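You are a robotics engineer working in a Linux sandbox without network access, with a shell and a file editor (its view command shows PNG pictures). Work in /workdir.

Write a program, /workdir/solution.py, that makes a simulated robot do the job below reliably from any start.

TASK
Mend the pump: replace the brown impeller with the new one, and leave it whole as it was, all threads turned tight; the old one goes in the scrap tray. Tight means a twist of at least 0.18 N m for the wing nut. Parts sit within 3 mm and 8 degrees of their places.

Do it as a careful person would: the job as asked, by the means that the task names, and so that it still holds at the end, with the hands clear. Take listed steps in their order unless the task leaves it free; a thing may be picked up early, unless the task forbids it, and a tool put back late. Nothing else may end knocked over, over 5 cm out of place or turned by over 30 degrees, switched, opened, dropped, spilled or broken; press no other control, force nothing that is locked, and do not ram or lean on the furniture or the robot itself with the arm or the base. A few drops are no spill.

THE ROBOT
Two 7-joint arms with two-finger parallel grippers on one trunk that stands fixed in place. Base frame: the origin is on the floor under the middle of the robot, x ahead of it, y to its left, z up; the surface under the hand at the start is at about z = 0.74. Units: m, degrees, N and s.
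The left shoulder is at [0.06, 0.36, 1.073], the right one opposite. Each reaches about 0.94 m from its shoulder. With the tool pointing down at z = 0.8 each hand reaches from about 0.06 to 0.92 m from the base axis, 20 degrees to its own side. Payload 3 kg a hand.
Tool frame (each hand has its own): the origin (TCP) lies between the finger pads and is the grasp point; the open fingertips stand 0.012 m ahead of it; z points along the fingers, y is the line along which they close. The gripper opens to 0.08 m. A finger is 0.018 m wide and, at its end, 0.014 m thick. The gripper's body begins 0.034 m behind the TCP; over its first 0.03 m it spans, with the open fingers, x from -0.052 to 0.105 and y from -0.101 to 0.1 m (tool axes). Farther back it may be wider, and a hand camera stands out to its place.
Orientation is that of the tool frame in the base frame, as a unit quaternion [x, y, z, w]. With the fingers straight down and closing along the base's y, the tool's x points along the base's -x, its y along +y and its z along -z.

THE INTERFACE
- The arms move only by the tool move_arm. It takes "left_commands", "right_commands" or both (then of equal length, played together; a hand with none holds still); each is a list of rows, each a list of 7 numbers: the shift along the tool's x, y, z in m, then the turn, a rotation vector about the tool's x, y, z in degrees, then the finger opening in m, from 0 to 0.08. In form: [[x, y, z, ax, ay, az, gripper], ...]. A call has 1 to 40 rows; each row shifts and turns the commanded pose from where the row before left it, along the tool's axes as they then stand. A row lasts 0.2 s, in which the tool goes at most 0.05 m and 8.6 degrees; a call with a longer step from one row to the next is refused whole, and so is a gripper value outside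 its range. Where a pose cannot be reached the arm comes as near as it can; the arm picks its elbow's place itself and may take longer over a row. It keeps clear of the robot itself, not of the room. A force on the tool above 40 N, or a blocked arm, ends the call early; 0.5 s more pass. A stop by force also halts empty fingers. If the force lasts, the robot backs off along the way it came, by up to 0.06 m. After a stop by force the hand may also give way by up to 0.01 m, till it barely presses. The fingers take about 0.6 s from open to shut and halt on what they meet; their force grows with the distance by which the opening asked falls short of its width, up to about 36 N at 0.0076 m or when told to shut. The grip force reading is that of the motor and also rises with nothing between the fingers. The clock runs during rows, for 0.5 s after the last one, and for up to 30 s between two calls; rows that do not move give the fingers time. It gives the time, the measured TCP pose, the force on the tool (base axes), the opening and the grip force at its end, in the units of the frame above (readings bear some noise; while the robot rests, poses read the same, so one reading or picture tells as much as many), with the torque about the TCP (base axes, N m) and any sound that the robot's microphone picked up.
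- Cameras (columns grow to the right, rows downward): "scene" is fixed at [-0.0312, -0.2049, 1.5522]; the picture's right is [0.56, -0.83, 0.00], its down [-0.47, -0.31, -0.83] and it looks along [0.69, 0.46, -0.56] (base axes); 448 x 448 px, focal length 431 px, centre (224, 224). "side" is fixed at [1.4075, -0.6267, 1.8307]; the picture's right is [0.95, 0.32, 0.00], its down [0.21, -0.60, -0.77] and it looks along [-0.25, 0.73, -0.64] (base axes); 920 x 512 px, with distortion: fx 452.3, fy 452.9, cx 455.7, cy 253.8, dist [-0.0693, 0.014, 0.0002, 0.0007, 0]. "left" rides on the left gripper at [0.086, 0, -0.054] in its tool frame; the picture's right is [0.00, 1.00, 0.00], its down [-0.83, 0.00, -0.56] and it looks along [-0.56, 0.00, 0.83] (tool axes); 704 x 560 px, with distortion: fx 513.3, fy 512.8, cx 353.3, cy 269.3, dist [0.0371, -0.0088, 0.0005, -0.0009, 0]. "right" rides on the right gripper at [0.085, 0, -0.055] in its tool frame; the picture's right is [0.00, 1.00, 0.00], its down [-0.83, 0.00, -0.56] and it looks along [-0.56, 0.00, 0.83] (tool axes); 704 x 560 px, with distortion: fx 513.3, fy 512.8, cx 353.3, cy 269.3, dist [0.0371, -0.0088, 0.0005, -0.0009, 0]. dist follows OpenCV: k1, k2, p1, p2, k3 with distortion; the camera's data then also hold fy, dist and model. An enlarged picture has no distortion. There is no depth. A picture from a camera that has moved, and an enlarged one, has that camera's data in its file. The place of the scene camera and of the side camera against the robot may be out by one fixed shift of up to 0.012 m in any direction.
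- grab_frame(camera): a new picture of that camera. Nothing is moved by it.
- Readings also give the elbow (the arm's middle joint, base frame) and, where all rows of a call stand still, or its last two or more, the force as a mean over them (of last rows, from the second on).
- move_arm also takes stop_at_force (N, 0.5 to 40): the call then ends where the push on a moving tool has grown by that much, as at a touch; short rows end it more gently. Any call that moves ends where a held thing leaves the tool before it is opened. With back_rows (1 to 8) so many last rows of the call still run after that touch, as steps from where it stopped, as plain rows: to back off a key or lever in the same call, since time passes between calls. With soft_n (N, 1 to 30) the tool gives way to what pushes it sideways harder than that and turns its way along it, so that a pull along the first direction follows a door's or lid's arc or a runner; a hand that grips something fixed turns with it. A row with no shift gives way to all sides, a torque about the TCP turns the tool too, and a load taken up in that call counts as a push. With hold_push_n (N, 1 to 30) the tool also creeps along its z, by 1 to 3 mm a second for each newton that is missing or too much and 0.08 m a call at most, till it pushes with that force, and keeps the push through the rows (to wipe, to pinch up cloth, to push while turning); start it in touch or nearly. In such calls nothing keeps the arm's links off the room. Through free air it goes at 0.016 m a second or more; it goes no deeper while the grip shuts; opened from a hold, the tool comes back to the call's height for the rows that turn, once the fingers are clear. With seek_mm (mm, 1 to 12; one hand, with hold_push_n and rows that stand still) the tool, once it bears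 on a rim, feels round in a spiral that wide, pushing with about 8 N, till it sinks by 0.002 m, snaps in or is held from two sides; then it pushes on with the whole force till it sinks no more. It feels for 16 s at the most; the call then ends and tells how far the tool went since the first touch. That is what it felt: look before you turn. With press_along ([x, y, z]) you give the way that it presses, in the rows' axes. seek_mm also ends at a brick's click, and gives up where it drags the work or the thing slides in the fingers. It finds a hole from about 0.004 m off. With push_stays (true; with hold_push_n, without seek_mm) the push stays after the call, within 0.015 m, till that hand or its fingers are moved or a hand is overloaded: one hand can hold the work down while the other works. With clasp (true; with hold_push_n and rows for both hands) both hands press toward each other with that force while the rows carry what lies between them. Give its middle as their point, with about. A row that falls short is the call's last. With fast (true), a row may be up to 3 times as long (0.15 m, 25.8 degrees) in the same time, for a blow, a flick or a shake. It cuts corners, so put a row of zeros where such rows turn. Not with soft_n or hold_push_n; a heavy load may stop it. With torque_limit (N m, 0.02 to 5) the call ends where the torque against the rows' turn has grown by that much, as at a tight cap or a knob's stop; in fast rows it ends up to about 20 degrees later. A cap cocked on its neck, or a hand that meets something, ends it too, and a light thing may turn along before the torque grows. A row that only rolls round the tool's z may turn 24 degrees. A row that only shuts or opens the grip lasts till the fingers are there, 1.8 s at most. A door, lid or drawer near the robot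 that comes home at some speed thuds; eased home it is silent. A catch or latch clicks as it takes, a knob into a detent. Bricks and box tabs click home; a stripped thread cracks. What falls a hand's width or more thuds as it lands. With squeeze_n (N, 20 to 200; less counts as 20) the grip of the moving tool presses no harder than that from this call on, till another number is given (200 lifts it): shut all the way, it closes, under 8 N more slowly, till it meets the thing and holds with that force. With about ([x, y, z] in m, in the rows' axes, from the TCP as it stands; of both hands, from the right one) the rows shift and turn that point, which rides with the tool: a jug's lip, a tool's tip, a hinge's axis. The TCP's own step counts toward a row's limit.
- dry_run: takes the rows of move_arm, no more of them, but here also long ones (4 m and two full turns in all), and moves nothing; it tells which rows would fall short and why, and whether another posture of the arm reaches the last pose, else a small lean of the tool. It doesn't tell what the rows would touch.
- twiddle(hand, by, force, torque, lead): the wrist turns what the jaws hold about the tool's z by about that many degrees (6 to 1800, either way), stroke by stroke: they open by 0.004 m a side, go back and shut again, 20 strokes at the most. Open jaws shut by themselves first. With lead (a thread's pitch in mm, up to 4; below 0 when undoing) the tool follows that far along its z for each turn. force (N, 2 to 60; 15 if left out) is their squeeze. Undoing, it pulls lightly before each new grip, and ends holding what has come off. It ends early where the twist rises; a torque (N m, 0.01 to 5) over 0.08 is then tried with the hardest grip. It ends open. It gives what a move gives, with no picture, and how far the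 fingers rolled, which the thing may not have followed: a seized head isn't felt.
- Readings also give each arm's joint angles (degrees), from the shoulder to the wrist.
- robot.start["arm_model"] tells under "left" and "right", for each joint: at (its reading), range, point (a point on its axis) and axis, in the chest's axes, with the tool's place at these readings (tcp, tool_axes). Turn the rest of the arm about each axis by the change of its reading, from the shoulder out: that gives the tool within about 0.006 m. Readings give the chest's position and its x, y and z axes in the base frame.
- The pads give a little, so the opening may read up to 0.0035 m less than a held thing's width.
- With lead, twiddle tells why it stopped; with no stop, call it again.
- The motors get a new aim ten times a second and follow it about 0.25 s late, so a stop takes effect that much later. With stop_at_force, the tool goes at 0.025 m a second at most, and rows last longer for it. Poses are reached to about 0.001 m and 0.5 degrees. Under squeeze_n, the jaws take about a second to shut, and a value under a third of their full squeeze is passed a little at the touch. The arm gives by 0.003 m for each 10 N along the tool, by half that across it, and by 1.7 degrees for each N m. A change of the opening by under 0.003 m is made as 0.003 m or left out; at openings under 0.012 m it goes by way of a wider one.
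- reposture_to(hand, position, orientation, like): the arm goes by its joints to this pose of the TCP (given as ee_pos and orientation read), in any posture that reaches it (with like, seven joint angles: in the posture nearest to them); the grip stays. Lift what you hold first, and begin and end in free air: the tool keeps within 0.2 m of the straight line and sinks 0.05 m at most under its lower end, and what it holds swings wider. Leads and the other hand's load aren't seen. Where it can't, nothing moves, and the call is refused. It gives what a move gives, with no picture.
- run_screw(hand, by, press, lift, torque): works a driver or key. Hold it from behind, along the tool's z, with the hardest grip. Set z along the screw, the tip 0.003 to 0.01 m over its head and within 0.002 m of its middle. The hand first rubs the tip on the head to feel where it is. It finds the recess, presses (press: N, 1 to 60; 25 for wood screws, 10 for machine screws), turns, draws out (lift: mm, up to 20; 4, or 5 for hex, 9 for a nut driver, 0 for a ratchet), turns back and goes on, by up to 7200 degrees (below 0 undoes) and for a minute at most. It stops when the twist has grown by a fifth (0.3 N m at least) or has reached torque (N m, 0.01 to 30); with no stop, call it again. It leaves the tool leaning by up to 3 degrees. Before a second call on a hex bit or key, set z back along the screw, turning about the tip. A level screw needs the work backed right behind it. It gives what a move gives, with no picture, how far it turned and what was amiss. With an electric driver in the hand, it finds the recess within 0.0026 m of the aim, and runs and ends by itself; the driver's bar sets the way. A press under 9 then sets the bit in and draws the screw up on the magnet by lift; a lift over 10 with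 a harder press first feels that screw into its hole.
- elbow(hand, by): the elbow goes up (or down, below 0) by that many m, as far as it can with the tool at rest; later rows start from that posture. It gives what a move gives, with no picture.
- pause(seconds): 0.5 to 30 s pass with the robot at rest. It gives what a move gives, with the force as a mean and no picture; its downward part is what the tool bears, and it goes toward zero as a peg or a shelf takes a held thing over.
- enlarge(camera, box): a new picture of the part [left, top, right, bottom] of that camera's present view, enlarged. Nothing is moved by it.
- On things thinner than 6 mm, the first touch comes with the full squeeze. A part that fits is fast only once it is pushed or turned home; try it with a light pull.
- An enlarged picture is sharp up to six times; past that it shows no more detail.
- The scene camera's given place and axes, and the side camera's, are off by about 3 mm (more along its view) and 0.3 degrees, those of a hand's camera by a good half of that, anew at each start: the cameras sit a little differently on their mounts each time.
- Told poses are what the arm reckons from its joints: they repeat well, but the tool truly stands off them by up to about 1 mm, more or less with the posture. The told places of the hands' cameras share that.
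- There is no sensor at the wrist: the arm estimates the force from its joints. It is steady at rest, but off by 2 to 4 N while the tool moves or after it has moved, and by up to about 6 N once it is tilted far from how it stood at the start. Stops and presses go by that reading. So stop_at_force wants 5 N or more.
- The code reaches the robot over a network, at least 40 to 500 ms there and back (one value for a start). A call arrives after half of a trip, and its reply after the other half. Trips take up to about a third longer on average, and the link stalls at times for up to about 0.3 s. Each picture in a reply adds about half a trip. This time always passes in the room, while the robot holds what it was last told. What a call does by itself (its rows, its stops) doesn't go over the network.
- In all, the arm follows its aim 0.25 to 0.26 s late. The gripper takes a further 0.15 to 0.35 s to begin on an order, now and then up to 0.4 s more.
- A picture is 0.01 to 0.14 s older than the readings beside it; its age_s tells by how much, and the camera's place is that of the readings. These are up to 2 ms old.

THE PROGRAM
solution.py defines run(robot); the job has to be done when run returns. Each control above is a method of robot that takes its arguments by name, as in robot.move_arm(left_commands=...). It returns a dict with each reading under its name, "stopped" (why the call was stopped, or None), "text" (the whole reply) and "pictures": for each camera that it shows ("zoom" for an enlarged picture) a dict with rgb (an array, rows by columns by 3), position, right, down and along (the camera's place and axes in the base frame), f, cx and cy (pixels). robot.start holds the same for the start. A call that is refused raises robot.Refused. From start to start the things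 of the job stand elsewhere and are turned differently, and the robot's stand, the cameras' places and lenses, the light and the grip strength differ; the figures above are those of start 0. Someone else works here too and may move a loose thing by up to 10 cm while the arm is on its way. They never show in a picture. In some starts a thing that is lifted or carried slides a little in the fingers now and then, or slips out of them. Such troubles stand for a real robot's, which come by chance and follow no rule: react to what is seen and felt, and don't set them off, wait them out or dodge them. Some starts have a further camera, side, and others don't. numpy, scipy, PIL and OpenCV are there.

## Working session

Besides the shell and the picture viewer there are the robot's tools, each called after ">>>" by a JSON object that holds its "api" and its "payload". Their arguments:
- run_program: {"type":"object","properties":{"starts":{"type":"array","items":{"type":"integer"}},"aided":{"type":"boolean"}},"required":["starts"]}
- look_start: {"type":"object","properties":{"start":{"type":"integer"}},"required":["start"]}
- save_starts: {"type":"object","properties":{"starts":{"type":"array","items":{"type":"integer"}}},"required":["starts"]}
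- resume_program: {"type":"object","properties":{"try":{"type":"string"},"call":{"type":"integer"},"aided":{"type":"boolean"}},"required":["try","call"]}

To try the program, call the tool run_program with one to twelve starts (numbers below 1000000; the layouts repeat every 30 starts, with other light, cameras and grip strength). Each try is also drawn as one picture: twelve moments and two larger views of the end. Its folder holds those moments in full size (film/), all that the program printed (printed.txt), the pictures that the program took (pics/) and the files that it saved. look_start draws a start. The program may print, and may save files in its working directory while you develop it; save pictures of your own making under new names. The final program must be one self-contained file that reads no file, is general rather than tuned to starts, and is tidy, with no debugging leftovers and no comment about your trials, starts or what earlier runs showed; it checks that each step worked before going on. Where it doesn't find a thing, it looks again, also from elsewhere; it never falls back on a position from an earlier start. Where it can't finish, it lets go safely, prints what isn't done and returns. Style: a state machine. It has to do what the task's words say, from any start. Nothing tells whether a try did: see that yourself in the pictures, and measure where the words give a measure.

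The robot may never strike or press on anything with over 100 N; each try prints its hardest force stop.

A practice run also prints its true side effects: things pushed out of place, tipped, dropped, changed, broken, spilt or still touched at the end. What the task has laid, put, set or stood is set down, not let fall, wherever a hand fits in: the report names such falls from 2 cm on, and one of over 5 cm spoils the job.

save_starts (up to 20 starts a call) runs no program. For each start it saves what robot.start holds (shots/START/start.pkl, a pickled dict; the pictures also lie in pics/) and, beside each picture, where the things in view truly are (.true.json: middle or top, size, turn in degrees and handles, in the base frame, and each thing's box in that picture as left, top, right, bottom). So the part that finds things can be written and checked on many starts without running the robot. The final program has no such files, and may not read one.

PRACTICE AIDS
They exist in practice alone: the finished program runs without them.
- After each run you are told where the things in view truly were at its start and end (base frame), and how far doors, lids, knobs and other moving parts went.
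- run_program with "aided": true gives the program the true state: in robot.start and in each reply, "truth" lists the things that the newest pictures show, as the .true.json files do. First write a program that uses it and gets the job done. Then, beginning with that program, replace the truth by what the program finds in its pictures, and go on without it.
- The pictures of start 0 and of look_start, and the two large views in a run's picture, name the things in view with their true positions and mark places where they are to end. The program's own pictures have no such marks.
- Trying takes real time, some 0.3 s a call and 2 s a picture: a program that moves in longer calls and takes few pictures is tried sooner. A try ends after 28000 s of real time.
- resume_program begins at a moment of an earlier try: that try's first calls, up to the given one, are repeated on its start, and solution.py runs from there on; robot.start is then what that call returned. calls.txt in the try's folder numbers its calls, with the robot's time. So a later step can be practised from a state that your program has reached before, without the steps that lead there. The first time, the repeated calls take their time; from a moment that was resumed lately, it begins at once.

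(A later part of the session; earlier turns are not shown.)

```bash
cd /workdir && cat src/e_bench.py src/z_dev.py
```

```text
# ---------------------------------------------------------------- what lies on the bench

BOARD_Z, TABLE_Z, TRAY_FLOOR = 0.75, 0.74, 4 * MM
CELL = 0.005
GRID = np.dstack(np.meshgrid(np.arange(0.3, 1.0, CELL), np.arange(-0.6, 0.8, CELL), BOARD_Z, indexing='ij'))

# The gripper's body, its counterweight, its camera and the wrist: least and greatest x, half width, underside.
HAND_BLOCKS = [(-0.025, 0.025, 0.101, 0.034), (0, 0.053, 0.018, 0.04), (-0.106, 0, 0.018, 0.044),
               (-0.08, 0.08, 0.085, 0.105)]

LYING = 35             # degrees of lean from which a part counts as fallen over


@dataclass(eq=False)
class Part:
    """A loose thing: its looks, how it is gripped, and where it is."""

    name: str
    shape: Shape
    colour: str
    period: float                # degrees after which it looks the same
    grip_height: float = 0.0     # where on its axis the fingers take it when it stands
    grip_yaws: tuple = ()
    opening: float = 0.0
    width: float = 0.0
    side_height: float = 0.0     # where on its axis they take it when it lies
    attitudes: tuple = ()        # how it may rest other than upright
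    place: str = 'lost'          # 'pump', 'bench', 'hand', 'tray' or 'lost'
    pose: np.ndarray = None
    grip: np.ndarray = None      # its pose in the hand

    def fits_jaws(self, width):
        return 0.45 * self.width < width < self.width + 0.004

    @property
    def middle(self):
        return carry(self.pose, self.shape.middle)

    @property
    def is_small(self):
        return self.shape.radius < 0.03

    def turned(self, frame, step):
        """The pose at all yaws that look different."""
        return [frame @ upright(0, 0, 0, yaw) for yaw in np.arange(0, self.period, step)]


def resting(shape, tilt, spin, level=0.0):
    """The pose of a shape that is spun about its axis, tilted, and laid down with its middle over the origin."""
    frame = pitched(tilt) @ upright(0, 0, 0, spin)
    x, y, _ = carry(frame, shape.middle)
    return pose((-x, -y, level - shape.bottom(frame))) @ frame


def make_nut(number):
    return Part(f'wing nut {number}', NUT, 'brass', 180, grip_height=25 * MM, grip_yaws=(0, 180),
                opening=0.014, width=0.0026, side_height=17.5 * MM, attitudes=(resting(NUT, 105.5, 90),))


def make_impeller(name, colour):
    over_the_edge = [resting(IMPELLER, 20, spin, TABLE_Z - BOARD_Z) for spin in (0, 22, 45, 68)]
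    on_its_side = [resting(IMPELLER, tilt, 45) for tilt in (90, 123)]
    yaws = [between + quarter for between in (45, 15, 75) for quarter in (0, 90, 180, 270)]
    return Part(name, IMPELLER, colour, 90, grip_height=26.5 * MM, grip_yaws=tuple(yaws), opening=0.034,
                width=0.015, side_height=26 * MM, attitudes=(*over_the_edge, *on_its_side))


def make_housing():
    return Part('housing', HOUSING, 'pale', 360, grip_height=54 * MM, grip_yaws=(90, 210, 330, 30, 150, 270),
                opening=0.048, width=0.028)


class Bench:
    """The parts, and a map of where the board was last seen bare."""

    def __init__(self):
        self.motor = Part('motor', MOTOR, 'pale', 360)
        self.tray = Part('scrap tray', TRAY, 'red', 90)
        self.housing = make_housing()
        self.nuts = [make_nut(number) for number in (1, 2, 3)]
        self.old, self.new = make_impeller('brown impeller', 'brown'), make_impeller('new impeller', 'pale')
        self.parts = [self.motor, self.tray, self.housing, self.old, self.new, *self.nuts]
        for part in (self.housing, self.old, *self.nuts):
            part.place = 'pump'
        self.bare = np.zeros(GRID.shape[:2], bool)
        self.board = np.zeros(GRID.shape[:2], bool)

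    def seat(self, part):
        """The pose in which the part belongs on the motor."""
        if part in self.nuts:
            return self.motor.pose @ pose(STUDS[self.nuts.index(part)] + (0, 0, NUT_SEAT))
        return self.motor.pose @ pose((0, 0, HOUSING_SEAT if part is self.housing else IMPELLER_SEAT))

    def seated(self):
        return [part for part in self.parts if part.place == 'pump']

    def put_motor(self, frame):
        """Moves the motor in the mind's eye, with all that sits on it."""
        before, self.motor.pose = self.motor.pose, frame
        for part in self.seated():
            part.pose = self.seat(part) if before is None else frame @ inverse(before) @ part.pose

    def in_tray(self, part):
        inside = carry(inverse(self.tray.pose), part.middle)
        return abs(inside[:2]).max() < 0.04 and inside[2] < 0.025

    def others(self, *but):
        """The known parts as things that hide others."""
        return [(part.shape, part.pose, -0.2 * MM) for part in self.parts
                if part.pose is not None and part.place != 'lost' and part not in but]

    def around(self, part):
        """The things that may hide this part. The tray doesn't hide what lies in it."""
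        if part is self.motor:
            return self.others(part, *self.seated())
        return self.others(part, self.tray) if part.is_small else self.others(part)

    def survey(self, view):
        """Enters into the map what the picture shows of the board."""
        green, inside = view.sample(view.colours['green'], GRID)
        clear = inside & ~view.sample(view.covered(self.others(), 6), GRID)[0]
        clear &= np.linalg.norm(GRID - view.eye, axis=-1) < 2.2 * (view.eye[2] - BOARD_Z)
        self.bare[clear] = green[clear]
        self.board |= cv2.morphologyEx((clear & green).astype(np.uint8), cv2.MORPH_OPEN, np.ones((5, 5))) > 0

    def board_outline(self, margin=0.0):
        """The cells within `margin` of the board."""
        mask = np.zeros(GRID.shape[:2], np.uint8)
        cells = np.argwhere(self.board)[:, ::-1].astype(np.int32)
        if len(cells):
            middle, size, angle = cv2.minAreaRect(cells)
            corners = cv2.boxPoints((middle, tuple(np.maximum(np.add(size, 2 * margin / CELL), 1)), angle))
            cv2.fillConvexPoly(mask, np.round(corners).astype(np.int32), 1)
        return mask > 0

    def back_edge(self):
        return GRID[self.board_outline()][:, 0].max(initial=0.0)

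    def seeds(self, view, part, shape, count, others):
        """The places on and by the board where the picture has most of the part's colour."""
        cells = GRID + shape.middle * 0.7
        mask = view.colours[part.colour] & ~view.covered(others)
        values, inside = view.sample(cv2.blur(mask.astype(np.float32), (5, 5)), cells)
        values = values * inside
        if not part.is_small:
            values = values * self.board_outline(0.01)
        size = 0.4 * shape.radius / CELL
        blob = cv2.GaussianBlur(values, (0, 0), size) - cv2.GaussianBlur(values, (0, 0), 2.5 * size)
        peaks = (blob >= cv2.dilate(blob, np.ones((2 * int(size) + 3,) * 2))) & (blob > 0.05)
        peaks &= self.board_outline(0.15 if part.is_small else 0.01) & (GRID[..., 0] < self.back_edge() + 0.02)
        return GRID[peaks][np.argsort(-blob[peaks])[:count]]

    def obstacles(self, *but):
        """Points on the known parts, and on the leaflet that leans back behind the board."""
        sideways, height = np.mgrid[-0.6:0.8:0.01, 0:0.27:0.01].reshape(2, -1)
        points = [np.c_[self.back_edge() + 0.02 + 0.7 * height, sideways, TABLE_Z + height]]
        if self.motor not in but:
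            points.append(carry(self.motor.pose, MOTOR_BODY.points))
        return np.vstack(points + [carry(frame, shape.points) for shape, frame, _ in self.others(*but)])

    def room(self, *but):
        """For each cell, the distance to the nearest thing or to the end of the bare board."""
        free = self.bare & self.board_outline()
        for part in self.parts:
            if part.place in ('bench', 'pump') and part not in but:
                cells = (carry(part.pose, part.shape.points)[:, 1::-1] - GRID[0, 0, 1::-1]) / CELL
                hull = cv2.convexHull(np.round(cells).astype(np.int32))
                free &= cv2.fillConvexPoly(np.zeros(free.shape, np.uint8), hull, 1) == 0
        return cv2.distanceTransform(free.astype(np.uint8), cv2.DIST_L2, 5) * CELL


def clearance(hand, opening, obstacles):
    """The least distance of the hand from the obstacles and the board, as it comes down its fingers' line."""
    x, y, z = carry(inverse(hand), obstacles).T
    fingers = [(-0.012, 0.012, opening / 2 + 0.026, 0.008), (-0.009, 0.009, opening / 2 + 0.015, -0.012)]
    least = np.inf
    for x0, x1, half, bottom in HAND_BLOCKS + fingers:
        gaps = np.maximum([np.maximum(x0 - x, x - x1), abs(y) - half, bottom - z], 0)
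        least = min(least, np.linalg.norm(gaps, axis=0).min())
    corners = [(x, y, bottom) for x0, x1, half, bottom in HAND_BLOCKS for x in (x0, x1) for y in (-half, half)]
    return float(min(least, carry(hand, corners)[:, 2].min() - BOARD_Z))


def room_for(arm, hand, opening, obstacles):
    """The clearance of a hand that may lean far, and of its wrist; below zero if the arm doesn't reach."""
    if not arm.reaches(hand):
        return -1.0
    wrist = arm.wrist(hand)
    at_wrist = min(np.linalg.norm(obstacles - wrist, axis=1).min(), wrist[2] - BOARD_Z) - WRIST_RADIUS
    return min(clearance(hand, opening, obstacles), at_wrist)


# ---- development only
import pickle, base64, sys, time, json
DEV = dict(robot=None, calls=0, n=0, log=None, time=0, truth=[])
def note(*a):
    line = '%5.0f #%d ' % (DEV['time'], DEV['calls']) + ' '.join(str(x) for x in a)
    if DEV['log']: DEV['log'].write(line + '\n'); DEV['log'].flush()
    else: print(line)
def where(f): return '(%.1f %.1f %.1f) y%.1f t%.1f' % (*(f[:3, 3] * 1000), heading(f), lean(f))
def shown(tag, view, guess):
    note(tag, *(['none'] if guess is None else [where(guess.pose), 's%.2f o%.2f n%d' % (guess.score, guess.overlap, guess.support)]), 'v%d' % DEV['n'])
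    if guess is not None and DEV['log']:
        p = view.edges_of(guess.shape, guess.pose)[0]
        DEV.setdefault('fits', []).append((DEV['n'], tag, view.project(carry(guess.pose, p)).astype(np.float32)))
class Proxy:
    def __init__(s, robot): s.__dict__['r'] = robot
    def __getattr__(s, k):
        v = getattr(s.r, k)
        if k in ('start', 'Refused') or not callable(v): return v
        def call(**kw):
            r = v(**kw); DEV['calls'] += 1; DEV['time'] = r.get('time', DEV['time'])
            if r.get('truth'): DEV['truth'] = r['truth']
            for l in r['text'].split('\n'):
                if any(w in l for w in ('sound', 'thud', 'click', 'crack', 'heard')): note('SOUND', l[:150])
            return r
        return call
_look = Arm.look
def look_dev(self, at=None, radius=0.0):
    v = _look(self, at, radius); DEV['n'] += 1
    if DEV['log']:
        DEV.setdefault('views', {})[DEV['n']] = dict(call=DEV['calls'], side=self.side, told=v.told, camera=v.camera, hand=v.hand, focal=v.focal, centre=v.centre, dist=v.dist, width=self.width, tint=v.tint, truth=DEV['truth'], zoom=at is not None)
    return v
Arm.look = look_dev
SHAPES = dict(MOTOR=MOTOR, HOUSING=HOUSING, NUT=NUT, IMPELLER=IMPELLER, TRAY=TRAY)
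def plain(job):
    P = job.bench.parts; ix = lambda p: None if p is None else P.index(p)
    return dict(parts=[(p.pose, p.place, p.grip) for p in P], bare=np.packbits(job.bench.bare), board=np.packbits(job.bench.board), main=job.arm.side, home=job.home, task=job.task, tight=[ix(p) for p in job.tight],
                arms={a.side: dict(reading={k: v for k, v in a.reading.items() if k not in ('pictures', 'truth', 'arm_model')}, mount=a.mount, correction=a.correction, calibrated=a.calibrated, tint=a.tint, aim=a.aim, opening=a.opening, load=ix(a.load), least_width=a.least_width, shoulder=a.shoulder, middle_roll=a.middle_roll, lens={**a.lens, 'rgb': None}) for a in (job.left, job.right)})
def restore(robot, d):
    job = Repair.__new__(Repair); job.bench = Bench(); P = job.bench.parts
    for p, v in zip(P, d['parts']): p.pose, p.place, p.grip = v
    for k in ('bare', 'board'): setattr(job.bench, k, np.unpackbits(d[k])[:job.bench.bare.size].reshape(job.bench.bare.shape) > 0)
    for side, v in d['arms'].items():
        a = Arm.__new__(Arm); a.__dict__.update(v, robot=robot, side=side, queue=[], load=None if v['load'] is None else P[v['load']]); a.lens['rgb'] = np.zeros((560, 704, 3), np.uint8); setattr(job, side, a)
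    job.arm = getattr(job, d['main']); job.home = d['home']; job.tight = {P[i] for i in d['tight']}; job.setbacks = 0; job.task = d['task']; job.errors = (Trouble, robot.Refused)
    return job
def dump():
    if DEV['log']: pickle.dump({k: DEV.get(k) for k in ('views', 'fits', 'ckpt')}, open('dev.pkl', 'wb'))
class Enough(BaseException): pass
def entered(job, state):
    note('=====', state)
    DEV.setdefault('ckpt', {})[DEV['calls']] = (state, plain(job)); dump()
    if state == STOP_AT: raise Enough()
def run(robot):
    DEV['log'] = open('log.txt', 'w'); px = Proxy(robot)
    import builtins
    globals()['print'] = lambda *a: (builtins.print(*a), note('PRINT', *a))
    try:
        if RESUME:
            DEV['calls'], state, d = pickle.loads(base64.b64decode(RESUME)); job = restore(px, d)
            EXTRA(job, state)
        else: EXTRA(Repair(px), 'survey')
    except Enough: pass
    finally: dump()
def EXTRA(job, state): job.work(state)
```

```bash
cd /workdir && cat src/f_see.py
```

```text
# ---------------------------------------------------------------- looking and handling

WIDE = 0.044           # an opening that goes round a small part however it lies
TIPS = 0.013           # the hand's height when its fingertips touch the ground
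RIGHTINGS = ((180, -26, 50), (0, 43, -30))    # the hand's yaw, and its pitch to take a part and to stand it up


def is_sure(guess, score=0.6, overlap=0.4):
    return guess is not None and guess.score > score and guess.overlap > overlap and guess.support > 20


def levelled(frame):
    """The pose without a lean that is too small to be real."""
    return upright(*frame[:3, 3], heading(frame)) if lean(frame) < 4 else frame


class Worker:
    """Finds, picks up and sets down the parts with either arm."""

    def __init__(self, robot):
        self.left, self.right = Arm(robot, 'left'), Arm(robot, 'right')
        self.arm = self.left
        self.bench = Bench()
        self.home = None

    # -- getting about

    def other(self, arm):
        return self.right if arm is self.left else self.left

    @property
    def arms(self):
        """The working arm, then the helping one."""
        return self.arm, self.other(self.arm)

    def safe_height(self, arm):
        tops = [shape.top(frame) for shape, frame, _ in self.bench.others(arm.load)]
        return max(tops, default=BOARD_Z + 0.12) + 0.02 + (arm.load.grip_height if arm.load else 0.012)

    def travel(self, arm, goal):
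        self.park(self.other(arm))
        arm.travel(goal, self.safe_height(arm))

    def park(self, arm):
        place = upright(0.36, 1.3 * arm.shoulder[1], BOARD_Z + 0.33)
        if distance(place, arm.aim) > 0.02:
            arm.travel(place, BOARD_Z + 0.25)

    def look(self, arm):
        view = arm.look()
        if arm.load:
            arm.load.pose = view.hand @ arm.load.grip
        self.bench.survey(view)
        return view

    def look_down_on(self, arm, point, height, roll=0.0):
        """A picture with `point` in its middle, taken with the hand at least `height` above it."""
        height = max(height, self.safe_height(arm) - point[2])
        back = max(0.0, (height + 0.055) * np.tan(np.radians(29)) - 0.085)
        hand = upright(*point, arm.middle_yaw(point) + roll) @ pose((-back, 0, height))
        self.travel(arm, arm.within_reach(hand))
        return self.look(arm)

    def nearer_arm(self, point):
        return self.arm if self.arm.spare_reach(pose(point)) > -0.05 else self.other(self.arm)

    # -- finding

    def spot(self, view, part):
        """Looks for a loose part anywhere in the picture."""
        bench = self.bench
        shape = PUMP if part is bench.motor and bench.housing.place == 'pump' else part.shape
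        others = bench.around(part)
        seeds = bench.seeds(view, part, shape, 4 if part.is_small else 2, others)
        if part.is_small:
            groups = [part.turned(pose(seed), 15) for seed in seeds]
            guess = locate(view, shape, part.colour, groups, 0.012, spread(10, 2, 1, 15), others)
            if not is_sure(guess, 0.8):
                groups = [[upright(*seed, way) @ attitude for attitude in part.attitudes for way in range(0, 360, 20)]
                          for seed in seeds]
                leaning = locate(view, shape, part.colour, groups, 0.012, spread(10, 6, 8, 15), others, 8)
                if leaning and (not guess or leaning.score > guess.score + 0.05):
                    guess = leaning
        else:
            groups = [part.turned(pose(seed), 8) for seed in seeds]
            guess = locate(view, shape, part.colour, groups, 0.05, spread(20, 2, 0.3, 10), others, 6)
        shown('spot ' + part.name, view, guess)  # dev
        return guess if is_sure(guess, 0.45 if part is bench.tray else 0.5, 0.25 if part.is_small else 0.35) else None

    def found(self, part, frame):
        bench = self.bench
        if part is bench.motor:
            if self.home is not None:
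                moves = np.linalg.norm(carry(frame, STUDS) - carry(part.pose, STUDS), axis=1)
                if moves.min() > 0.02:  # carried off by someone, not turned about a stud by the hand
                    self.home = frame @ inverse(part.pose) @ self.home
            bench.put_motor(frame)
        else:
            part.pose = levelled(frame)
        part.place = 'tray' if part is bench.old and bench.in_tray(part) else 'bench'

    def search_views(self, near):
        """The arms with their pictures: round the point `near` first, then all along the bench."""
        if near is not None:
            arm = self.nearer_arm(near)
            for roll in (30, -60, 120, -140):
                yield arm, self.look_down_on(arm, (*near[:2], BOARD_Z), 0.24, roll)
        for arm in self.arms:
            side = np.sign(arm.shoulder[1])
            for x, y, height in ((0.42, 0.26, 0.43), (0.42, -0.02, 0.43), (0.6, 0.0, 0.3), (0.6, 0.22, 0.3),
                                 (0.6, 0.44, 0.3), (0.38, 0.36, 0.28), (0.38, 0.1, 0.28)):
                self.travel(arm, upright(x, side * y, BOARD_Z + height))
                yield arm, self.look(arm)

    def search(self, part):
        """Finds a part that is not where it was."""
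        part.place = 'lost'
        for _, view in self.search_views(part.pose[:3, 3]):
            guess = self.spot(view, part)
            if guess and part.is_small:
                guess = self.size_up(part, carry(guess.pose, part.shape.middle))
            if guess:
                return self.found(part, guess.pose)
        raise Trouble(f'the {part.name} is nowhere to be seen')

    def size_up(self, part, point):
        """Measures from three sides a small part that rests near `point`, anyhow and on anything."""
        arm = self.nearer_arm(point)
        views = [self.look_down_on(arm, point, 0.1, roll) for roll in (115, 0, -115)]
        guesses = []
        for view in views:
            rough = self.spot(view, part)
            if rough:
                ray = carry(rough.pose, part.shape.middle) - view.eye
                for level in (TABLE_Z, BOARD_Z, BOARD_Z + 0.005):
                    slid = pose(ray / ray[2] * (level - part.shape.bottom(rough.pose))) @ rough.pose
                    guesses.append(Guess(part.shape, slid, spread(5, 5, 10, 10)))
                    fit(guesses[-1:], views, (5, 3, 2, 1, 0.6), self.bench.around(part))
        best = max(guesses, key=lambda guess: guess.support, default=None)
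        shown('size up ' + part.name, views[-1], best)  # dev
        return best if best and best.score > (0.6 if arm.calibrated else 0.35) else None

    def refit(self, views, part, sigma):
        """The part's pose adjusted to the pictures, if it still is about where it was."""
        others = self.bench.around(part)
        guess = Guess(part.shape, part.pose, sigma)
        fit([guess], views, (3, 2, 1, 0.6) if part.is_small else (5, 3, 2, 1), others)
        guess.overlap = colour_share(views[-1], guess, part.colour, others)
        shown('refit ' + part.name, views[-1], guess)  # dev
        return guess if is_sure(guess, 0.5 if part is self.bench.tray else 0.6, 0.3) else None

    def sight(self, view, part):
        """Measures a loose part anew. If the picture doesn't show it, searches for it and returns False."""
        sigma = spread(5, 0.8, 0.7, 10) if lean(part.pose) < 4 else spread(5, 4, 8, 10)
        guess = self.refit([view], part, sigma) or self.spot(view, part)
        if guess is None:
            self.search(part)
        else:
            self.found(part, guess.pose)
        return guess is not None

    def fit_pump(self, view):
        """Adjusts the pump's pose to the picture. False if it isn't about where it was."""
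        bench = self.bench
        closed = bench.housing.place == 'pump'
        others = bench.others(bench.motor, *[part for part in bench.seated() if closed and part not in bench.nuts])
        level = upright(*bench.motor.pose[:2, 3], BOARD_Z, heading(bench.motor.pose))
        whole = Guess(PUMP if closed else MOTOR, bench.motor.pose, spread(5, 1, 0.2, 4), level)
        fit([whole], [view], (4, 2, 1, 0.6), others)
        shown('pump', view, whole)  # dev
        if whole.score < 0.5 or whole.support < 60:
            return False
        bench.put_motor(whole.pose)
        if closed:
            motor = Guess(MOTOR, whole.pose, spread(0.5, 0.05, 0.03, 0.5))
            housing = Guess(HOUSING, bench.seat(bench.housing), spread(0.5, 0.05, 0.03, 0.5))
            fit([motor, housing], [view], (1, 0.6), others)
            bench.put_motor(motor.pose)
            bench.housing.pose = housing.pose
        return True

    def sight_pump(self, view):
        """Measures the pump anew. If it is gone from its place, finds it and gives up the step."""
        motor, before = self.bench.motor, self.bench.motor.pose
        if self.fit_pump(view):
            return
        guess = self.spot(view, motor)
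        if guess:
            self.found(motor, guess.pose)
        if not guess or not self.fit_pump(view):
            self.search(motor)
        elif distance(motor.pose, before) < 0.02:
            return
        raise Trouble('the pump was not where it had been')

    def calibrate_camera(self, arm, part, shape):
        """Finds how the camera sits on its mount from pictures of one thing with the wrist rolled round."""
        bench = self.bench
        height = max(shape.top(part.pose) + 0.06, self.safe_height(arm))
        place = arm.within_reach(upright(*part.pose[:2, 3], height))
        views = []
        for roll in (135, 45, -45, -135):
            self.travel(arm, place @ upright(0, 0, 0, arm.middle_yaw(place[:3, 3]) + roll))
            views.append(self.look(arm))
        others = bench.others(part, bench.housing, bench.old) if shape is PUMP else bench.around(part)
        if lean(part.pose) < 4:
            level = TABLE_Z if part.pose[2, 3] < (TABLE_Z + BOARD_Z) / 2 else BOARD_Z
            prior = upright(*part.pose[:2, 3], level, heading(part.pose))
            guess = Guess(shape, part.pose, spread(10, 0.3, 0.3, 8), prior)
        else:
            guess = Guess(shape, part.pose, spread(10, 4, 8, 8))
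        mount = Guess(None, arm.correction, spread(2.5, 2.5, 0.2, 0.2), np.eye(4))
        fit([guess], views, (10, 7, 5, 3, 2, 1, 0.7), others, mount)
        shown('calibrate', views[1], guess); note('mount', arm.side, where(mount.pose), np.degrees(gap(mount.pose, np.eye(4))[3:]).round(2))  # dev
        if guess.score < 0.5:
            self.search(part)
            raise Trouble(f'the {part.name} could not be measured')
        arm.correction, arm.calibrated = mount.pose, True
        self.found(part, guess.pose)

    def sight_load(self, arm, view=None):
        """Measures how the part sits between the fingers. False if it can't be made out there."""
        part = arm.load
        if view is None and part.is_small:
            view = arm.look(carry(arm.pose @ part.grip, part.shape.middle), 1.3 * part.shape.radius)
        view = view or self.look(arm)
        seen = view.from_hand()
        sigma = np.r_[np.array([2, 0.6, 1.2]) * MM, np.radians([1.5, 5, 1.5 if part.shape is NUT else 5])]
        guess = Guess(part.shape, part.grip, sigma)
        fit([guess], [seen], (2, 1, 0.6, 0.4) if part.is_small else (4, 2, 1, 0.6))
        if guess.score < 0.7:
            for pitch, slide in ((-24, 0), (-12, 0), (0, -0.003), (0, 0.003), (12, 0), (24, 0)):
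                other = Guess(part.shape, raised(pitched(pitch), slide) @ part.grip, 2.5 * sigma)
                fit([other], [seen], (6, 4, 2, 1, 0.6))
                guess = other if other.score > guess.score + 0.04 else guess
        shown('load ' + part.name, seen, guess); note('  grip moved', (gap(guess.pose, part.grip)[:3] * 1000).round(2), np.degrees(gap(guess.pose, part.grip)[3:]).round(1))  # dev
        if guess.score > 0.45:
            part.grip = guess.pose
        part.pose = view.hand @ part.grip
        return guess.score > 0.45

    # -- picking up

    def grasp_for(self, arm, part, frame=None, goals=()):
        """The best pose of the hand on the standing part that also serves at one of the goals, or None."""
        frame = levelled(part.pose if frame is None else frame)
        if lean(frame) > LYING:
            return None
        obstacles = self.bench.obstacles(part)
        best, best_merit = None, -np.inf
        for rank, yaw in enumerate(part.grip_yaws):
            grip = upright(0, 0, part.grip_height, yaw)
            hand = frame @ grip
            if arm.reaches(hand) and (not goals or any(arm.reaches(goal @ grip) for goal in goals)):
                room = 0.02 if part.place == 'pump' else clearance(hand, part.opening, obstacles)
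                twist = abs(arm.roll_of(hand) + 20 * np.sign(arm.middle_roll))
                merit = min(room, 0.02) - 0.0004 * rank - 0.00002 * twist
                if room > 0.003 and merit > best_merit:
                    best, best_merit = hand, merit
        return best

    def hover(self, arm, part, goals=()):
        """Brings the open hand over the part, wherever that now is. Returns the grasp."""
        for _ in range(6):
            grasp = self.grasp_for(arm, part, goals=goals)
            if grasp is None:
                raise Trouble(f'the {arm.side} hand cannot get at the {part.name}')
            grip = inverse(part.pose) @ grasp
            arm.opening = part.opening
            self.travel(arm, grasp @ pose((0, 0, 0.07)))
            view, before = self.look(arm), part.pose
            if part.place == 'pump':
                self.sight_pump(view)
                return part.pose @ grip
            if self.sight(view, part) and distance(part.pose, before) < 0.008 and (
                    np.linalg.norm(gap(part.pose, before)[3:]) < 0.2):
                arm.go(part.pose @ grip @ pose((0, 0, 0.028)))
                close = arm.look(part.middle, 1.4 * part.shape.radius) if part.is_small else self.look(arm)
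                sigma = spread(5, 0.8, 0.7, 10) if lean(part.pose) < 4 else spread(5, 4, 8, 10)
                guess = self.refit([view, close], part, sigma)
                if guess and self.refit([close], part, sigma):
                    self.found(part, guess.pose)
                    return part.pose @ grip
        raise Trouble(f'the {part.name} does not keep still')

    def grasp(self, arm, part, goals=()):
        """Shuts the fingers on the part where it is."""
        self.shut_on(arm, part, levelled(self.hover(arm, part, goals)))

    def shut_on(self, arm, part, grasp):
        above = grasp @ pose((0, 0, 0.016))
        arm.line(above, 0.02).rest(2).run()
        arm.settle(above)
        if arm.lower(0.016) > 0.003:
            raise Trouble(f'the fingers met something beside the {part.name}')
        arm.jaws(0).rest(2).run()
        note('grasp', part.name, arm.width, arm.force)  # dev
        if not part.fits_jaws(arm.width):
            raise Trouble(f'the fingers missed the {part.name}')
        part.grip = inverse(arm.pose) @ part.pose
        part.grip[1, 3] = 0

    def take(self, arm, part):
        arm.load, arm.least_width, part.place = part, 0.45 * min(arm.width, 0.015), 'hand'

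    def pick(self, arm, part, goals=()):
        if not arm.calibrated:
            self.calibrate_camera(arm, part, part.shape)
        self.grasp(arm, part, goals)
        self.take(arm, part)
        arm.line(raised(arm.aim, 0.035), 0.012).rest(2).run()

    # -- setting down

    def places_for(self, part, wish):
        """Places on the bare board with room for the part, those with the least `wish(points)` first."""
        need = part.shape.radius + (0.018 if part.is_small else 0.008)
        room = self.bench.room(part)[::2, ::2]
        cells = GRID[::2, ::2][room >= need]
        cost = wish(cells) - 1.5 * np.minimum(room[room >= need] - need, 0.02)
        cost += 2 * np.maximum(np.linalg.norm(cells[:, :2] - self.arm.shoulder[:2], axis=1) - 0.7, 0)
        return cells[np.argsort(cost)]

    def aside(self, part):
        """A wish for places near the pump that leave room to work on it and on the other parts."""
        bench = self.bench

        def too_near(cells, point, enough):
            return np.maximum(enough - np.linalg.norm(cells[:, :2] - point[:2], axis=1), 0)

        def wish(cells):
            cost = 0.5 * np.linalg.norm(cells[:, :2] - bench.motor.pose[:2, 3], axis=1)
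            cost += 3 * too_near(cells, bench.motor.middle, 0.19)
            if part is bench.housing:
                return cost + sum(too_near(cells, other.middle, 0.17) for other in (bench.new, bench.tray)
                                  if other.place == 'bench')
            if bench.old.place == bench.housing.place == 'pump':
                for kept in self.places_for(bench.housing, self.aside(bench.housing))[:1]:
                    cost += 6 * too_near(cells, kept, 0.11)
            return cost
        return wish

    def is_free(self, point, part):
        cell = tuple(np.round((point[:2] - GRID[0, 0, :2]) / CELL).astype(int))
        return self.bench.room(part)[cell] > part.shape.radius

    def drop_pose(self, arm, part, point, obstacles, enough=0.012):
        """The pose in which this arm can stand the part on `point`, or None."""
        best, best_merit = None, -np.inf
        for roll in range(-120, 121, 30):
            frame = upright(*point, arm.middle_yaw(point) + roll + heading(part.grip))
            hand = frame @ inverse(part.grip)
            if arm.reaches(hand, 0.015):
                room = clearance(hand, part.opening, obstacles)
                merit = min(room, 0.03) - 0.00005 * abs(wrap(heading(hand) - heading(arm.aim)))
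                if room >= enough and merit > best_merit:
                    best, best_merit = frame, merit
        return best

    def spare_place(self, arm, part, taker):
        """A pose on the bare board in which `arm` can stand the part and `taker` can pick it up."""
        obstacles = self.bench.obstacles(part)
        for enough in (0.012, 0.004):
            for point in self.places_for(part, self.aside(part)):
                if min(arm.spare_reach(pose(point)), taker.spare_reach(pose(point))) > 0.022:
                    frame = self.drop_pose(arm, part, point, obstacles, enough)
                    if frame is not None and self.grasp_for(taker, part, frame) is not None:
                        return frame
        raise Trouble(f'there is no room for the {part.name}')

    def put_aside(self, arm, taker=None):
        """Stands the part on the bare board."""
        part = arm.load
        for _ in range(5):
            frame = self.spare_place(arm, part, taker or arm)
            self.travel(arm, raised(frame @ inverse(part.grip), 0.04))
            view = self.look(arm)
            if self.is_free(frame[:3, 3], part):
                self.sight_load(arm, None if part.is_small else view)
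                if self.set_down(arm, frame):
                    return
            self.bench.bare[np.linalg.norm(GRID - frame[:3, 3], axis=-1) < part.shape.radius] = False
        raise Trouble(f'the {part.name} could not be set down')

    def set_down(self, arm, frame):
        """Lowers the part into `frame` and lets go, unless it meets something on the way."""
        part = arm.load
        hand = frame @ inverse(part.grip)
        if lean(hand) > 4 and clearance(hand, part.opening, self.bench.obstacles(part, self.bench.tray)) < 0.003:
            hand = upright(*hand[:3, 3], heading(hand))
        arm.go(raised(hand, 0.03))
        short = arm.touch_down(hand, 0.8 * MM)
        note('set down', part.name, 'short', round(short * 1000, 1), arm.force, where(frame))  # dev
        if short > 0.005:
            arm.line(raised(arm.aim, 0.04)).rest(1).run()
            return False
        self.let_go(arm, part.opening, frame)
        return True

    def let_go(self, arm, opening, frame):
        part, arm.load = arm.load, None
        self.found(part, frame)
        arm.jaws(opening).rest(1).line(raised(arm.aim, 0.045), 0.02).run()

    # -- parts that have fallen over or lie in a tight spot

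    def side_point(self, part, frame):
        """Where the hand is when its fingertips stand on the ground to both sides of the small part."""
        on_axis = part.side_height if lean(frame) > LYING else 0.0
        return np.r_[carry(frame, (0, 0, on_axis))[:2], part.shape.bottom(frame) + TIPS]

    def righting(self, part, frame, obstacles):
        """Poses of the working hand in which it takes the lying part and stands it up, or None."""
        arm, point, way = self.arm, self.side_point(part, frame), bearing(frame[:3, 2])
        ground = part.shape.bottom(frame)
        if abs(wrap(way - bearing(point - arm.shoulder), 180)) < 50 or abs(ground - BOARD_Z) > 0.003:
            return None
        for yaw, first, second in RIGHTINGS:
            take, stand = (upright(*point, way + yaw) @ pitched(pitch) for pitch in (first, second))
            stand = raised(stand, ground - part.shape.bottom(stand @ inverse(take) @ frame))
            if min(room_for(arm, hand, WIDE, obstacles) for hand in (take, stand)) > 0.003:
                return take, stand
        return None

    def pinch(self, arm, part, hand):
        """Stands the fingertips on the ground round the part and takes it up."""
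        arm.opening = WIDE
        self.travel(arm, raised(hand, 0.03))
        arm.go(raised(hand, 0.008))
        arm.settle(raised(hand, 0.008))
        height = arm.touch_down(hand, 0.009, 0.002)
        note('pinch height', round(height * 1000, 1), arm.force, where(hand))  # dev
        if height > 0.004:
            raise Trouble(f'the fingers met something beside the {part.name}')
        arm.line(raised(arm.pose, 0.5 * MM)).jaws(0).rest(2).run()
        note('pinch', part.name, arm.width, arm.force); arm.look()  # dev
        if arm.width < 0.002:
            part.place = 'lost'
            raise Trouble(f'the fingers missed the {part.name}')
        part.grip = inverse(arm.pose) @ part.pose
        self.take(arm, part)
        arm.line(raised(arm.aim, 0.025), 0.008).rest(2).run()

    def release(self, arm, hand):
        """Lowers the pinched part to the board and lets go; a part that leans little drops onto its foot."""
        arm.go(raised(hand, 0.012))
        height = arm.touch_down(hand, 1.5 * MM, 0.003)
        frame = arm.pose @ arm.load.grip
        note('release height', round(height * 1000, 1), arm.force, arm.width, where(frame)); arm.look()  # dev
        self.let_go(arm, WIDE, frame if lean(frame) > 55 else upright(*frame[:2, 3], BOARD_Z, heading(frame)))

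    def rough_grasp(self, arm, part):
        """A pose of the hand that pinches the small part from wherever there is room, or None."""
        point = self.side_point(part, part.pose)
        obstacles = self.bench.obstacles(part)
        obstacles = obstacles[obstacles[:, 2] > point[2] - TIPS + 1.5 * MM]
        way = bearing(part.pose[:3, 2]) if lean(part.pose) > LYING else heading(part.pose) + 90
        best, best_merit = None, -np.inf
        for yaw in range(0, 360, 15):
            spot = point if yaw % 180 == 0 else np.r_[part.middle[:2], point[2]]
            for pitch in (0, 15, 30, -15):
                hand = upright(*spot, way + yaw) @ pitched(pitch)
                room = room_for(arm, hand, WIDE, obstacles)
                merit = min(room, 0.01) - 0.00005 * abs(wrap(yaw, 180)) - 0.0001 * abs(pitch)
                if room > 0.002 and merit > best_merit:
                    best, best_merit = hand, merit
        return best

    def open_place(self, arm, part, grasp):
        """The pose in which `arm` lays the pinched part where the working hand has room for it, or None."""
        obstacles = self.bench.obstacles(part)
        pivot = inverse(pose(self.side_point(part, part.pose) - (0, 0, TIPS)))
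        for point in self.places_for(part, self.aside(part))[::3]:
            if min(arm.spare_reach(pose(point)), self.arm.spare_reach(pose(point))) > 0.03:
                across = bearing(point - self.arm.shoulder) + 90 - bearing(part.pose[:3, 2])
                for yaw in (0, 180, 25, -25, 155, -155):
                    shift = upright(*point, across + yaw) @ pivot
                    frame = shift @ part.pose
                    if room_for(arm, shift @ grasp, WIDE, obstacles) > 0.005 and (
                            self.righting(part, frame, obstacles) if lean(frame) > LYING
                            else self.grasp_for(self.arm, part, frame) is not None):
                        return shift @ grasp
        return None

    def tidy_up(self, part):
        """Stands a fallen small part up, or else moves it to where that and a grasp are possible."""
        guess = self.size_up(part, part.middle)
        if guess is None:
            return self.search(part)
        self.found(part, guess.pose)
        if self.grasp_for(self.arm, part) is not None:
            return
        poses = lean(part.pose) > LYING and self.righting(part, part.pose, self.bench.obstacles(part))
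        if poses:
            self.pinch(self.arm, part, poses[0])
            return self.release(self.arm, poses[1])
        for arm in self.arms:
            grasp = self.rough_grasp(arm, part)
            place = None if grasp is None else self.open_place(arm, part, grasp)
            if place is not None:
                self.pinch(arm, part, grasp)
                self.travel(arm, raised(place, 0.03))
                return self.release(arm, place)
        raise Trouble(f'neither hand can get at the {part.name}')
```

```bash
cd /workdir && sed -n 1,330p src/g_job.py
```

```text
# ---------------------------------------------------------------- the steps of the job

SLOT = 0.011           # an opening that drops over the nut's wings
SLOT_PLAY = 22         # degrees that the fingers turn before they take the wings along
SLOT_HEIGHT = 0.028    # the hand's height above the nut's foot for that
OVER_WINGS = 0.038     # the height at which the fingertips pass over the wings
ASTRIDE_STUD = 0.014   # the opening of the hand that holds the motor down
HOLD_LEAN, PULL_LEAN = 40, 30
HOLD_FORCE, PRESS_FORCE, MOTOR_WEIGHT = 26, 30, 11.5    # N
TIGHT = 0.18           # N m


class Fitter(Worker):
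    """Takes the pump's parts off and puts them on."""

    def __init__(self, robot):
        super().__init__(robot)
        self.setbacks = 0

    # -- the pump as a whole

    def spare_at_studs(self, arm):
        return min(arm.spare_reach(raised(self.bench.seat(nut), nut.grip_height)) for nut in self.bench.nuts)

    def carry_pump(self, goal):
        """Carries the closed pump by the housing's neck, just clear of the board."""
        arm, bench = self.arm, self.bench
        self.grasp(arm, bench.housing, [raised(goal, HOUSING_SEAT)])
        start, held = bench.motor.pose, inverse(arm.pose) @ bench.motor.pose
        arm.rise(0.010, 0.002).rest(2).swing(start[:3, 3], wrap(heading(goal) - heading(start)), 2)
        if arm.line(pose((*gap(goal, start)[:2], 0)) @ arm.aim, 0.004).rest(2).run():
            arm.rise(-0.010, 0.002).rest(2).run()
        placed = arm.pose @ held
        bench.put_motor(upright(*placed[:2, 3], BOARD_Z, heading(placed)))
        arm.jaws(bench.housing.opening).rest(1).line(raised(arm.aim, 0.07), 0.02).rest().run()
        self.sight_pump(self.look(arm))

    def side_yaw(self, part, roll=0):
        """A yaw of the hand over the part's seat from which the camera sees the whole pump."""
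        seat = self.bench.seat(part)[:3, 3]
        middle = self.arm.middle_yaw(seat) + roll
        if part not in self.bench.nuts:
            return middle
        return middle + wrap(bearing(seat - self.bench.motor.pose[:3, 3]) + 90 - middle, 180)

    def sight_seated(self, part):
        """Measures a part on the pump, after a setback from another side. Returns its height over its seat."""
        arm, bench = self.arm, self.bench
        part.place = 'pump'
        arm.opening = SLOT if part.shape is NUT else part.opening
        yaw = self.side_yaw(part, (0, 55, -55)[self.setbacks % 3])
        self.travel(arm, upright(*bench.seat(part)[:3, 3], yaw) @ pose((0, 0, part.grip_height + 0.06)))
        view = self.look(arm)
        self.sight_pump(view)
        seat = bench.seat(part)
        if part.is_small:
            view = arm.look(carry(raised(seat, 0.003), part.shape.middle), 1.4 * part.shape.radius)
        if part.shape is NUT:
            poses = [frame for lift in (0, 3, 6) for frame in part.turned(raised(seat, lift * MM), 20)]
            sigma = spread(0.12, 4, 1.5, 15)
        else:
            poses, sigma = [raised(seat, lift * MM) for lift in (0, 4, 8, 12)], spread(0.3, 4, 2, 3)
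        others = bench.others(part, *[] if part.is_small else [bench.old, bench.new])
        guesses = [Guess(part.shape, frame, sigma) for frame in poses]
        for reaches, keep in (((3, 2), 4), ((2, 1, 0.6), 1)):
            for guess in guesses:
                fit([guess], [view], reaches, others)
            guesses = sorted(guesses, key=lambda guess: -guess.score)[:keep]
        guess = guesses[0]
        shown('seated ' + part.name, view, guess); note('  on seat', where(inverse(seat) @ guess.pose))  # dev
        if guess.score < (0.7 if part.shape is NUT else 0.55):
            part.place = 'lost'
            raise Trouble(f'the {part.name} is not seen on the pump')
        part.pose = upright(*seat[:2, 3], guess.pose[2, 3], heading(guess.pose))
        return self.lift_of(part)

    def lift_of(self, part):
        return part.pose[2, 3] - self.bench.seat(part)[2, 3]

    def find_again(self, part):
        """Looks for a lost part: on its seat if it was last there, else all about."""
        bench = self.bench
        if part not in (bench.motor, bench.tray) and np.linalg.norm(gap(part.pose, bench.seat(part))[:2]) < 0.012:
            with suppress(Trouble):
                self.sight_seated(part)
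                return
        self.search(part)

    # -- bringing parts to the pump

    def bring(self, part, goals=()):
        """Gets the part into the working hand, straight and fit for one of the goals."""
        arm = self.arm
        for _ in range(8):
            if part.place == 'lost':
                self.search(part)
            movers = [mover for mover in self.arms if self.grasp_for(mover, part) is not None]
            if self.grasp_for(arm, part, goals=goals) is not None:
                self.pick(arm, part, goals)
                if self.sight_load(arm) and lean(part.grip) < 3.5:
                    return
                self.put_aside(arm)
            elif movers:
                self.pick(movers[0], part)
                self.put_aside(movers[0], arm)
            elif part.is_small:
                self.tidy_up(part)
            else:
                self.search(part)
        raise Trouble(f'no good grip on the {part.name}')

    def sight_stud(self, view, nut):
        """Corrects the pump's place by a close picture of one stud."""
        bench = self.bench
        foot = raised(bench.seat(nut), -NUT_SEAT)
        stud = Guess(STUD, foot, spread(0.3, 0.1, 0.02, 0.02))
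        fit([stud], [view], (1, 0.6, 0.4), bench.others(bench.motor))
        shown('stud', view, stud)  # dev
        if stud.score > 0.5:
            bench.put_motor(pose(gap(stud.pose, foot)[:3]) @ bench.motor.pose)

    def slip_over(self, part, yaw, depth):
        """Lets the held part down its studs or shaft by `depth`, turned by `yaw` from its seat.

        Returns how far it fell short of that.
        """
        arm, bench = self.arm, self.bench

        def entry():
            seat = bench.seat(part)
            return upright(*seat[:2, 3], bench.motor.pose[2, 3] + STUD_TOP, heading(seat) + yaw)

        def sunk():
            return entry()[2, 3] - (arm.pose @ part.grip)[2, 3]

        for _ in range(4):
            self.travel(arm, levelled(raised(entry() @ inverse(part.grip), 0.05)))
            self.sight_pump(self.look(arm))
            arm.go(raised(entry() @ inverse(part.grip), 0.012))
            if part.shape is NUT:
                view = arm.look(carry(entry(), (0, 0, 0.008)), 0.022)
                seen = self.sight_load(arm, view)
                self.sight_stud(view, part)
            else:
                view = self.look(arm)
                seen = self.sight_load(arm, None if part.is_small else view)
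                self.sight_pump(view)
            if not seen or lean(part.grip) > 4:
                raise Trouble(f'the {part.name} has shifted in the fingers')
            above = raised(entry() @ inverse(part.grip), 1.5 * MM)
            arm.line(above, 0.006).rest(2).run()
            arm.settle(above)
            arm.lower(5 * MM, 0.0015)
            note('probe', part.name, 'sunk', round(sunk() * 1000, 1), arm.force)  # dev
            if sunk() < 2 * MM:
                arm.feel_in()
                note('seek', part.name, 'sunk', round(sunk() * 1000, 1), arm.force, (gap(arm.pose, above)[:2] * 1000).round(1), arm.reading['stopped'])  # dev
            if sunk() >= 2 * MM:
                arm.lower(max(depth - sunk(), 0) + 1.2 * MM, 0.002)
                note('down', part.name, 'short', round((depth - sunk()) * 1000, 1), arm.force)  # dev
                part.pose = raised(entry(), -sunk())
                return depth - sunk()
        raise Trouble(f'the {part.name} does not find its place')

    def leave_on_pump(self, part):
        arm = self.arm
        arm.load, part.place = None, 'pump'
        arm.jaws(part.opening).rest(1).line(raised(arm.aim, 0.05), 0.02).run()

    # -- impellers

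    def two_handed_poses(self):
        """Poses of the hands on the brown impeller and astride a stud, leaning away from each other."""
        (arm, helper), bench = self.arms, self.bench
        obstacles = bench.obstacles(bench.motor, bench.old)
        hub, apart = carry(bench.old.pose, (0, 0, 0.029)), bearing(helper.shoulder - arm.shoulder)
        options = []
        for stud, veer, skew in product(STUDS, range(-45, 46, 15), (0, -20, 20)):
            foot = carry(bench.motor.pose, stud + (0, 0, HOUSING_SEAT + 0.015))
            outward = bearing(foot - hub) + veer
            hold = upright(*foot, outward + 180) @ pitched(-HOLD_LEAN)
            grasp = upright(*hub, outward + skew) @ pitched(-PULL_LEAN)
            spare = min(arm.spare_reach(raised(grasp, 0.03)), helper.spare_reach(hold))
            if spare > 0.012 and arm.reaches(grasp) and helper.reaches(hold):
                room = min(clearance(hold, ASTRIDE_STUD, obstacles), clearance(grasp, 0.03, obstacles))
                awkward = abs(wrap(outward - apart)) + 0.7 * abs(veer) + abs(skew)
                if room > 0.005:
                    options.append((min(spare, 0.05) + min(room, 0.02) - 0.0004 * awkward, grasp, hold))
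        if not options:
            raise Trouble('the hands cannot both get at the motor')
        return max(options, key=lambda option: option[0])[1:]

    def pull_off(self, impeller):
        """Pulls the impeller off its shaft while the other hand holds the motor down."""
        arm, helper = self.arms
        self.sight_seated(impeller)
        grasp, hold = self.two_handed_poses()
        self.travel(arm, grasp @ pose((0, 0, 0.05)))
        self.shut_on(arm, impeller, grasp)
        helper.opening = ASTRIDE_STUD
        helper.travel(hold @ pose((0, 0, 0.09)), BOARD_Z + 0.15)
        helper.go(hold @ pose((0, 0, 0.02)))
        if helper.lower(0.017) > 0.003 or not helper.bear_down(HOLD_FORCE):
            raise Trouble('the second hand cannot hold the motor down')
        start, idle = arm.pose, arm.force[2]
        free = arm.line(raised(start, 0.03), 0.0015).rest().run()
        note('pulled', (gap(arm.pose, start)[:3] * 1000).round(1), arm.force, idle, arm.width)  # dev
        helper.line(raised(helper.aim, 0.02), 0.004).rest(2).run()
        helper.aim = helper.pose
        helper.rise(0.08).run()
        if not free or idle - arm.force[2] > 0.75 * MOTOR_WEIGHT or not impeller.fits_jaws(arm.width):
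            arm.line(raised(start, 0.008), 0.003).rest(1).run(stop_at_force=2 * MOTOR_WEIGHT)
            raise Trouble(f'the {impeller.name} did not come off')
        self.take(arm, impeller)
        arm.line(raised(arm.aim, 0.02)).run()

    def press_home(self, impeller):
        """Presses on the hub with the shut fingertips, till the impeller sinks no more."""
        arm = self.arm
        hub = carry(impeller.pose, (0, 0, 25 * MM + TIPS))
        above = upright(*hub, heading(arm.aim)) @ pose((0, 0, 0.004))
        arm.opening = 0.0
        arm.go(above)
        arm.settle(above)
        arm.lower(self.lift_of(impeller) + 0.024, 0.0015, PRESS_FORCE + 2 * self.setbacks)
        note('pressed', round((arm.pose[2, 3] - hub[2]) * 1000, 1), round(self.lift_of(impeller) * 1000, 1), arm.force)  # dev
        arm.line(raised(above, 0.01), 0.008).run()

    def tray_pose(self, arm):
        """Where this arm can stand the brown impeller in the tray, or None."""
        old, tray = self.bench.old, self.bench.tray
        obstacles = self.bench.obstacles(old, tray)
        inward = np.r_[unit(arm.shoulder[:2] - tray.pose[:2, 3]), 0]
        for offset in (0, 0.01, 0.02):
            point = carry(tray.pose, (0, 0, TRAY_FLOOR)) + offset * inward
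            frame = self.drop_pose(arm, old, point, obstacles, 0.008)
            if frame is not None:
                return frame
        return None

    def lay_in_tray(self, arm):
        """Sets the held impeller into the tray, or where the other arm can take it on."""
        old, tray = self.bench.old, self.bench.tray
        if arm.spare_reach(pose(tray.middle)) > -0.03:
            self.sight(self.look_down_on(arm, tray.middle, 0.18), tray)
        self.sight_load(arm)
        frame = self.tray_pose(arm)
        if frame is None:
            return self.put_aside(arm, self.other(arm))
        self.travel(arm, raised(frame @ inverse(old.grip), 0.05))
        share = colour_share(self.look(arm), Guess(TRAY, tray.pose, None), tray.colour, self.bench.others(tray))
        note('tray share', round(share, 2))  # dev
        if share > 0.5:
            self.set_down(arm, frame)

    def scrap(self):
        """Sees to it that the brown impeller lies in the tray."""
        old, tray = self.bench.old, self.bench.tray
        for _ in range(10):
            holder = next((arm for arm in self.arms if arm.load is old), None)
            if holder:
                self.lay_in_tray(holder)
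            elif old.place == 'lost':
                self.search(old)
            elif old.place == 'tray':
                view = self.look_down_on(self.nearer_arm(tray.middle), tray.middle, 0.16)
                if self.sight(view, tray) and self.sight(view, old) and old.place == 'tray':
                    return
            elif able := [arm for arm in self.arms if self.grasp_for(arm, old) is not None]:
                self.pick(max(able, key=lambda arm: min(arm.spare_reach(pose(tray.middle)), 0.03)), old)
            else:
                self.tidy_up(old)
        raise Trouble('the brown impeller is not in the tray')

    # -- wing nuts

    def in_line_with(self, nut, way):
        """The hand's pose on the wings that leaves most room for turning `way` (+1 undoes), and that room."""
        middle = self.arm.middle_yaw(nut.pose[:3, 3])
        roll = wrap(heading(nut.pose) - middle + 55 * way, 180) - 55 * way
        return upright(*nut.pose[:3, 3], middle + roll), 90 * way - roll

    def straddle(self, nut, way, height):
        """Drops the open fingers over the wings, `height` above the nut's foot. Returns the room for turning."""
        arm = self.arm
        for _ in range(4):
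            hand, _ = self.in_line_with(nut, way)
            arm.line(raised(arm.aim, max(0.0, hand[2, 3] + OVER_WINGS - arm.aim[2, 3])))
            arm.roll(arm.roll_of(hand) - arm.roll_of(arm.aim)).line(raised(hand, OVER_WINGS))
            arm.arrive(arm.aim)
            view = self.look(arm)
            self.sight_pump(view)
            guess = Guess(NUT, nut.pose, spread(0.15, 0.5, 0.5, 12))
            fit([guess], [view], (2.5, 1.5, 0.8), self.bench.others(nut))
            note('wings s%.2f n%d off' % (guess.score, guess.support), (gap(nut.pose, hand)[:2] * 1000).round(1), 'yaw %.1f dz %.2f lift %.1f' % (wrap(heading(guess.pose) - heading(nut.pose)), (guess.pose[2, 3] - nut.pose[2, 3]) * 1000, self.lift_of(nut) * 1000), 'err', (gap(arm.pose, arm.aim)[:3] * 1000).round(1))  # dev
            if guess.score < 0.65 and guess.support > 40 * guess.score:
                self.sight_seated(nut)
                continue
            if guess.support > 30:
                nut.pose = upright(*nut.pose[:2, 3], guess.pose[2, 3], heading(guess.pose))
            aimed, (hand, stroke) = hand, self.in_line_with(nut, way)
            if distance(hand, aimed) < 0.003 and abs(wrap(heading(hand) - heading(aimed))) < 20:
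                if height < SLOT_HEIGHT:
                    arm.settle(raised(hand, OVER_WINGS))
                else:
                    arm.line(raised(hand, OVER_WINGS))
                if arm.lower(OVER_WINGS - height, 0.005) < 0.003:
                    return stroke
                arm.rise(0.01)
                self.sight_seated(nut)
        raise Trouble(f'the fingers do not drop over the wings of {nut.name}')

    def turned_by(self, nut, degrees):
        """Follows the nut along its thread."""
        lift = self.lift_of(nut)
        rise = np.clip(lift + THREAD_PITCH * degrees / 360, 0, THREAD_LENGTH) - lift
        nut.pose = nut.pose @ upright(0, 0, rise, degrees)

    def grip_wings(self, nut, way):
        """Shuts the fingers on the wings. Returns the degrees of the stroke that they can make."""
        arm = self.arm
        stroke = self.straddle(nut, way, nut.grip_height)
        arm.jaws(0).rest(1).run()
        if not nut.fits_jaws(arm.width):
            raise Trouble(f'the fingers missed the wings of {nut.name}')
        return stroke

    def spin(self, nut, way):
```

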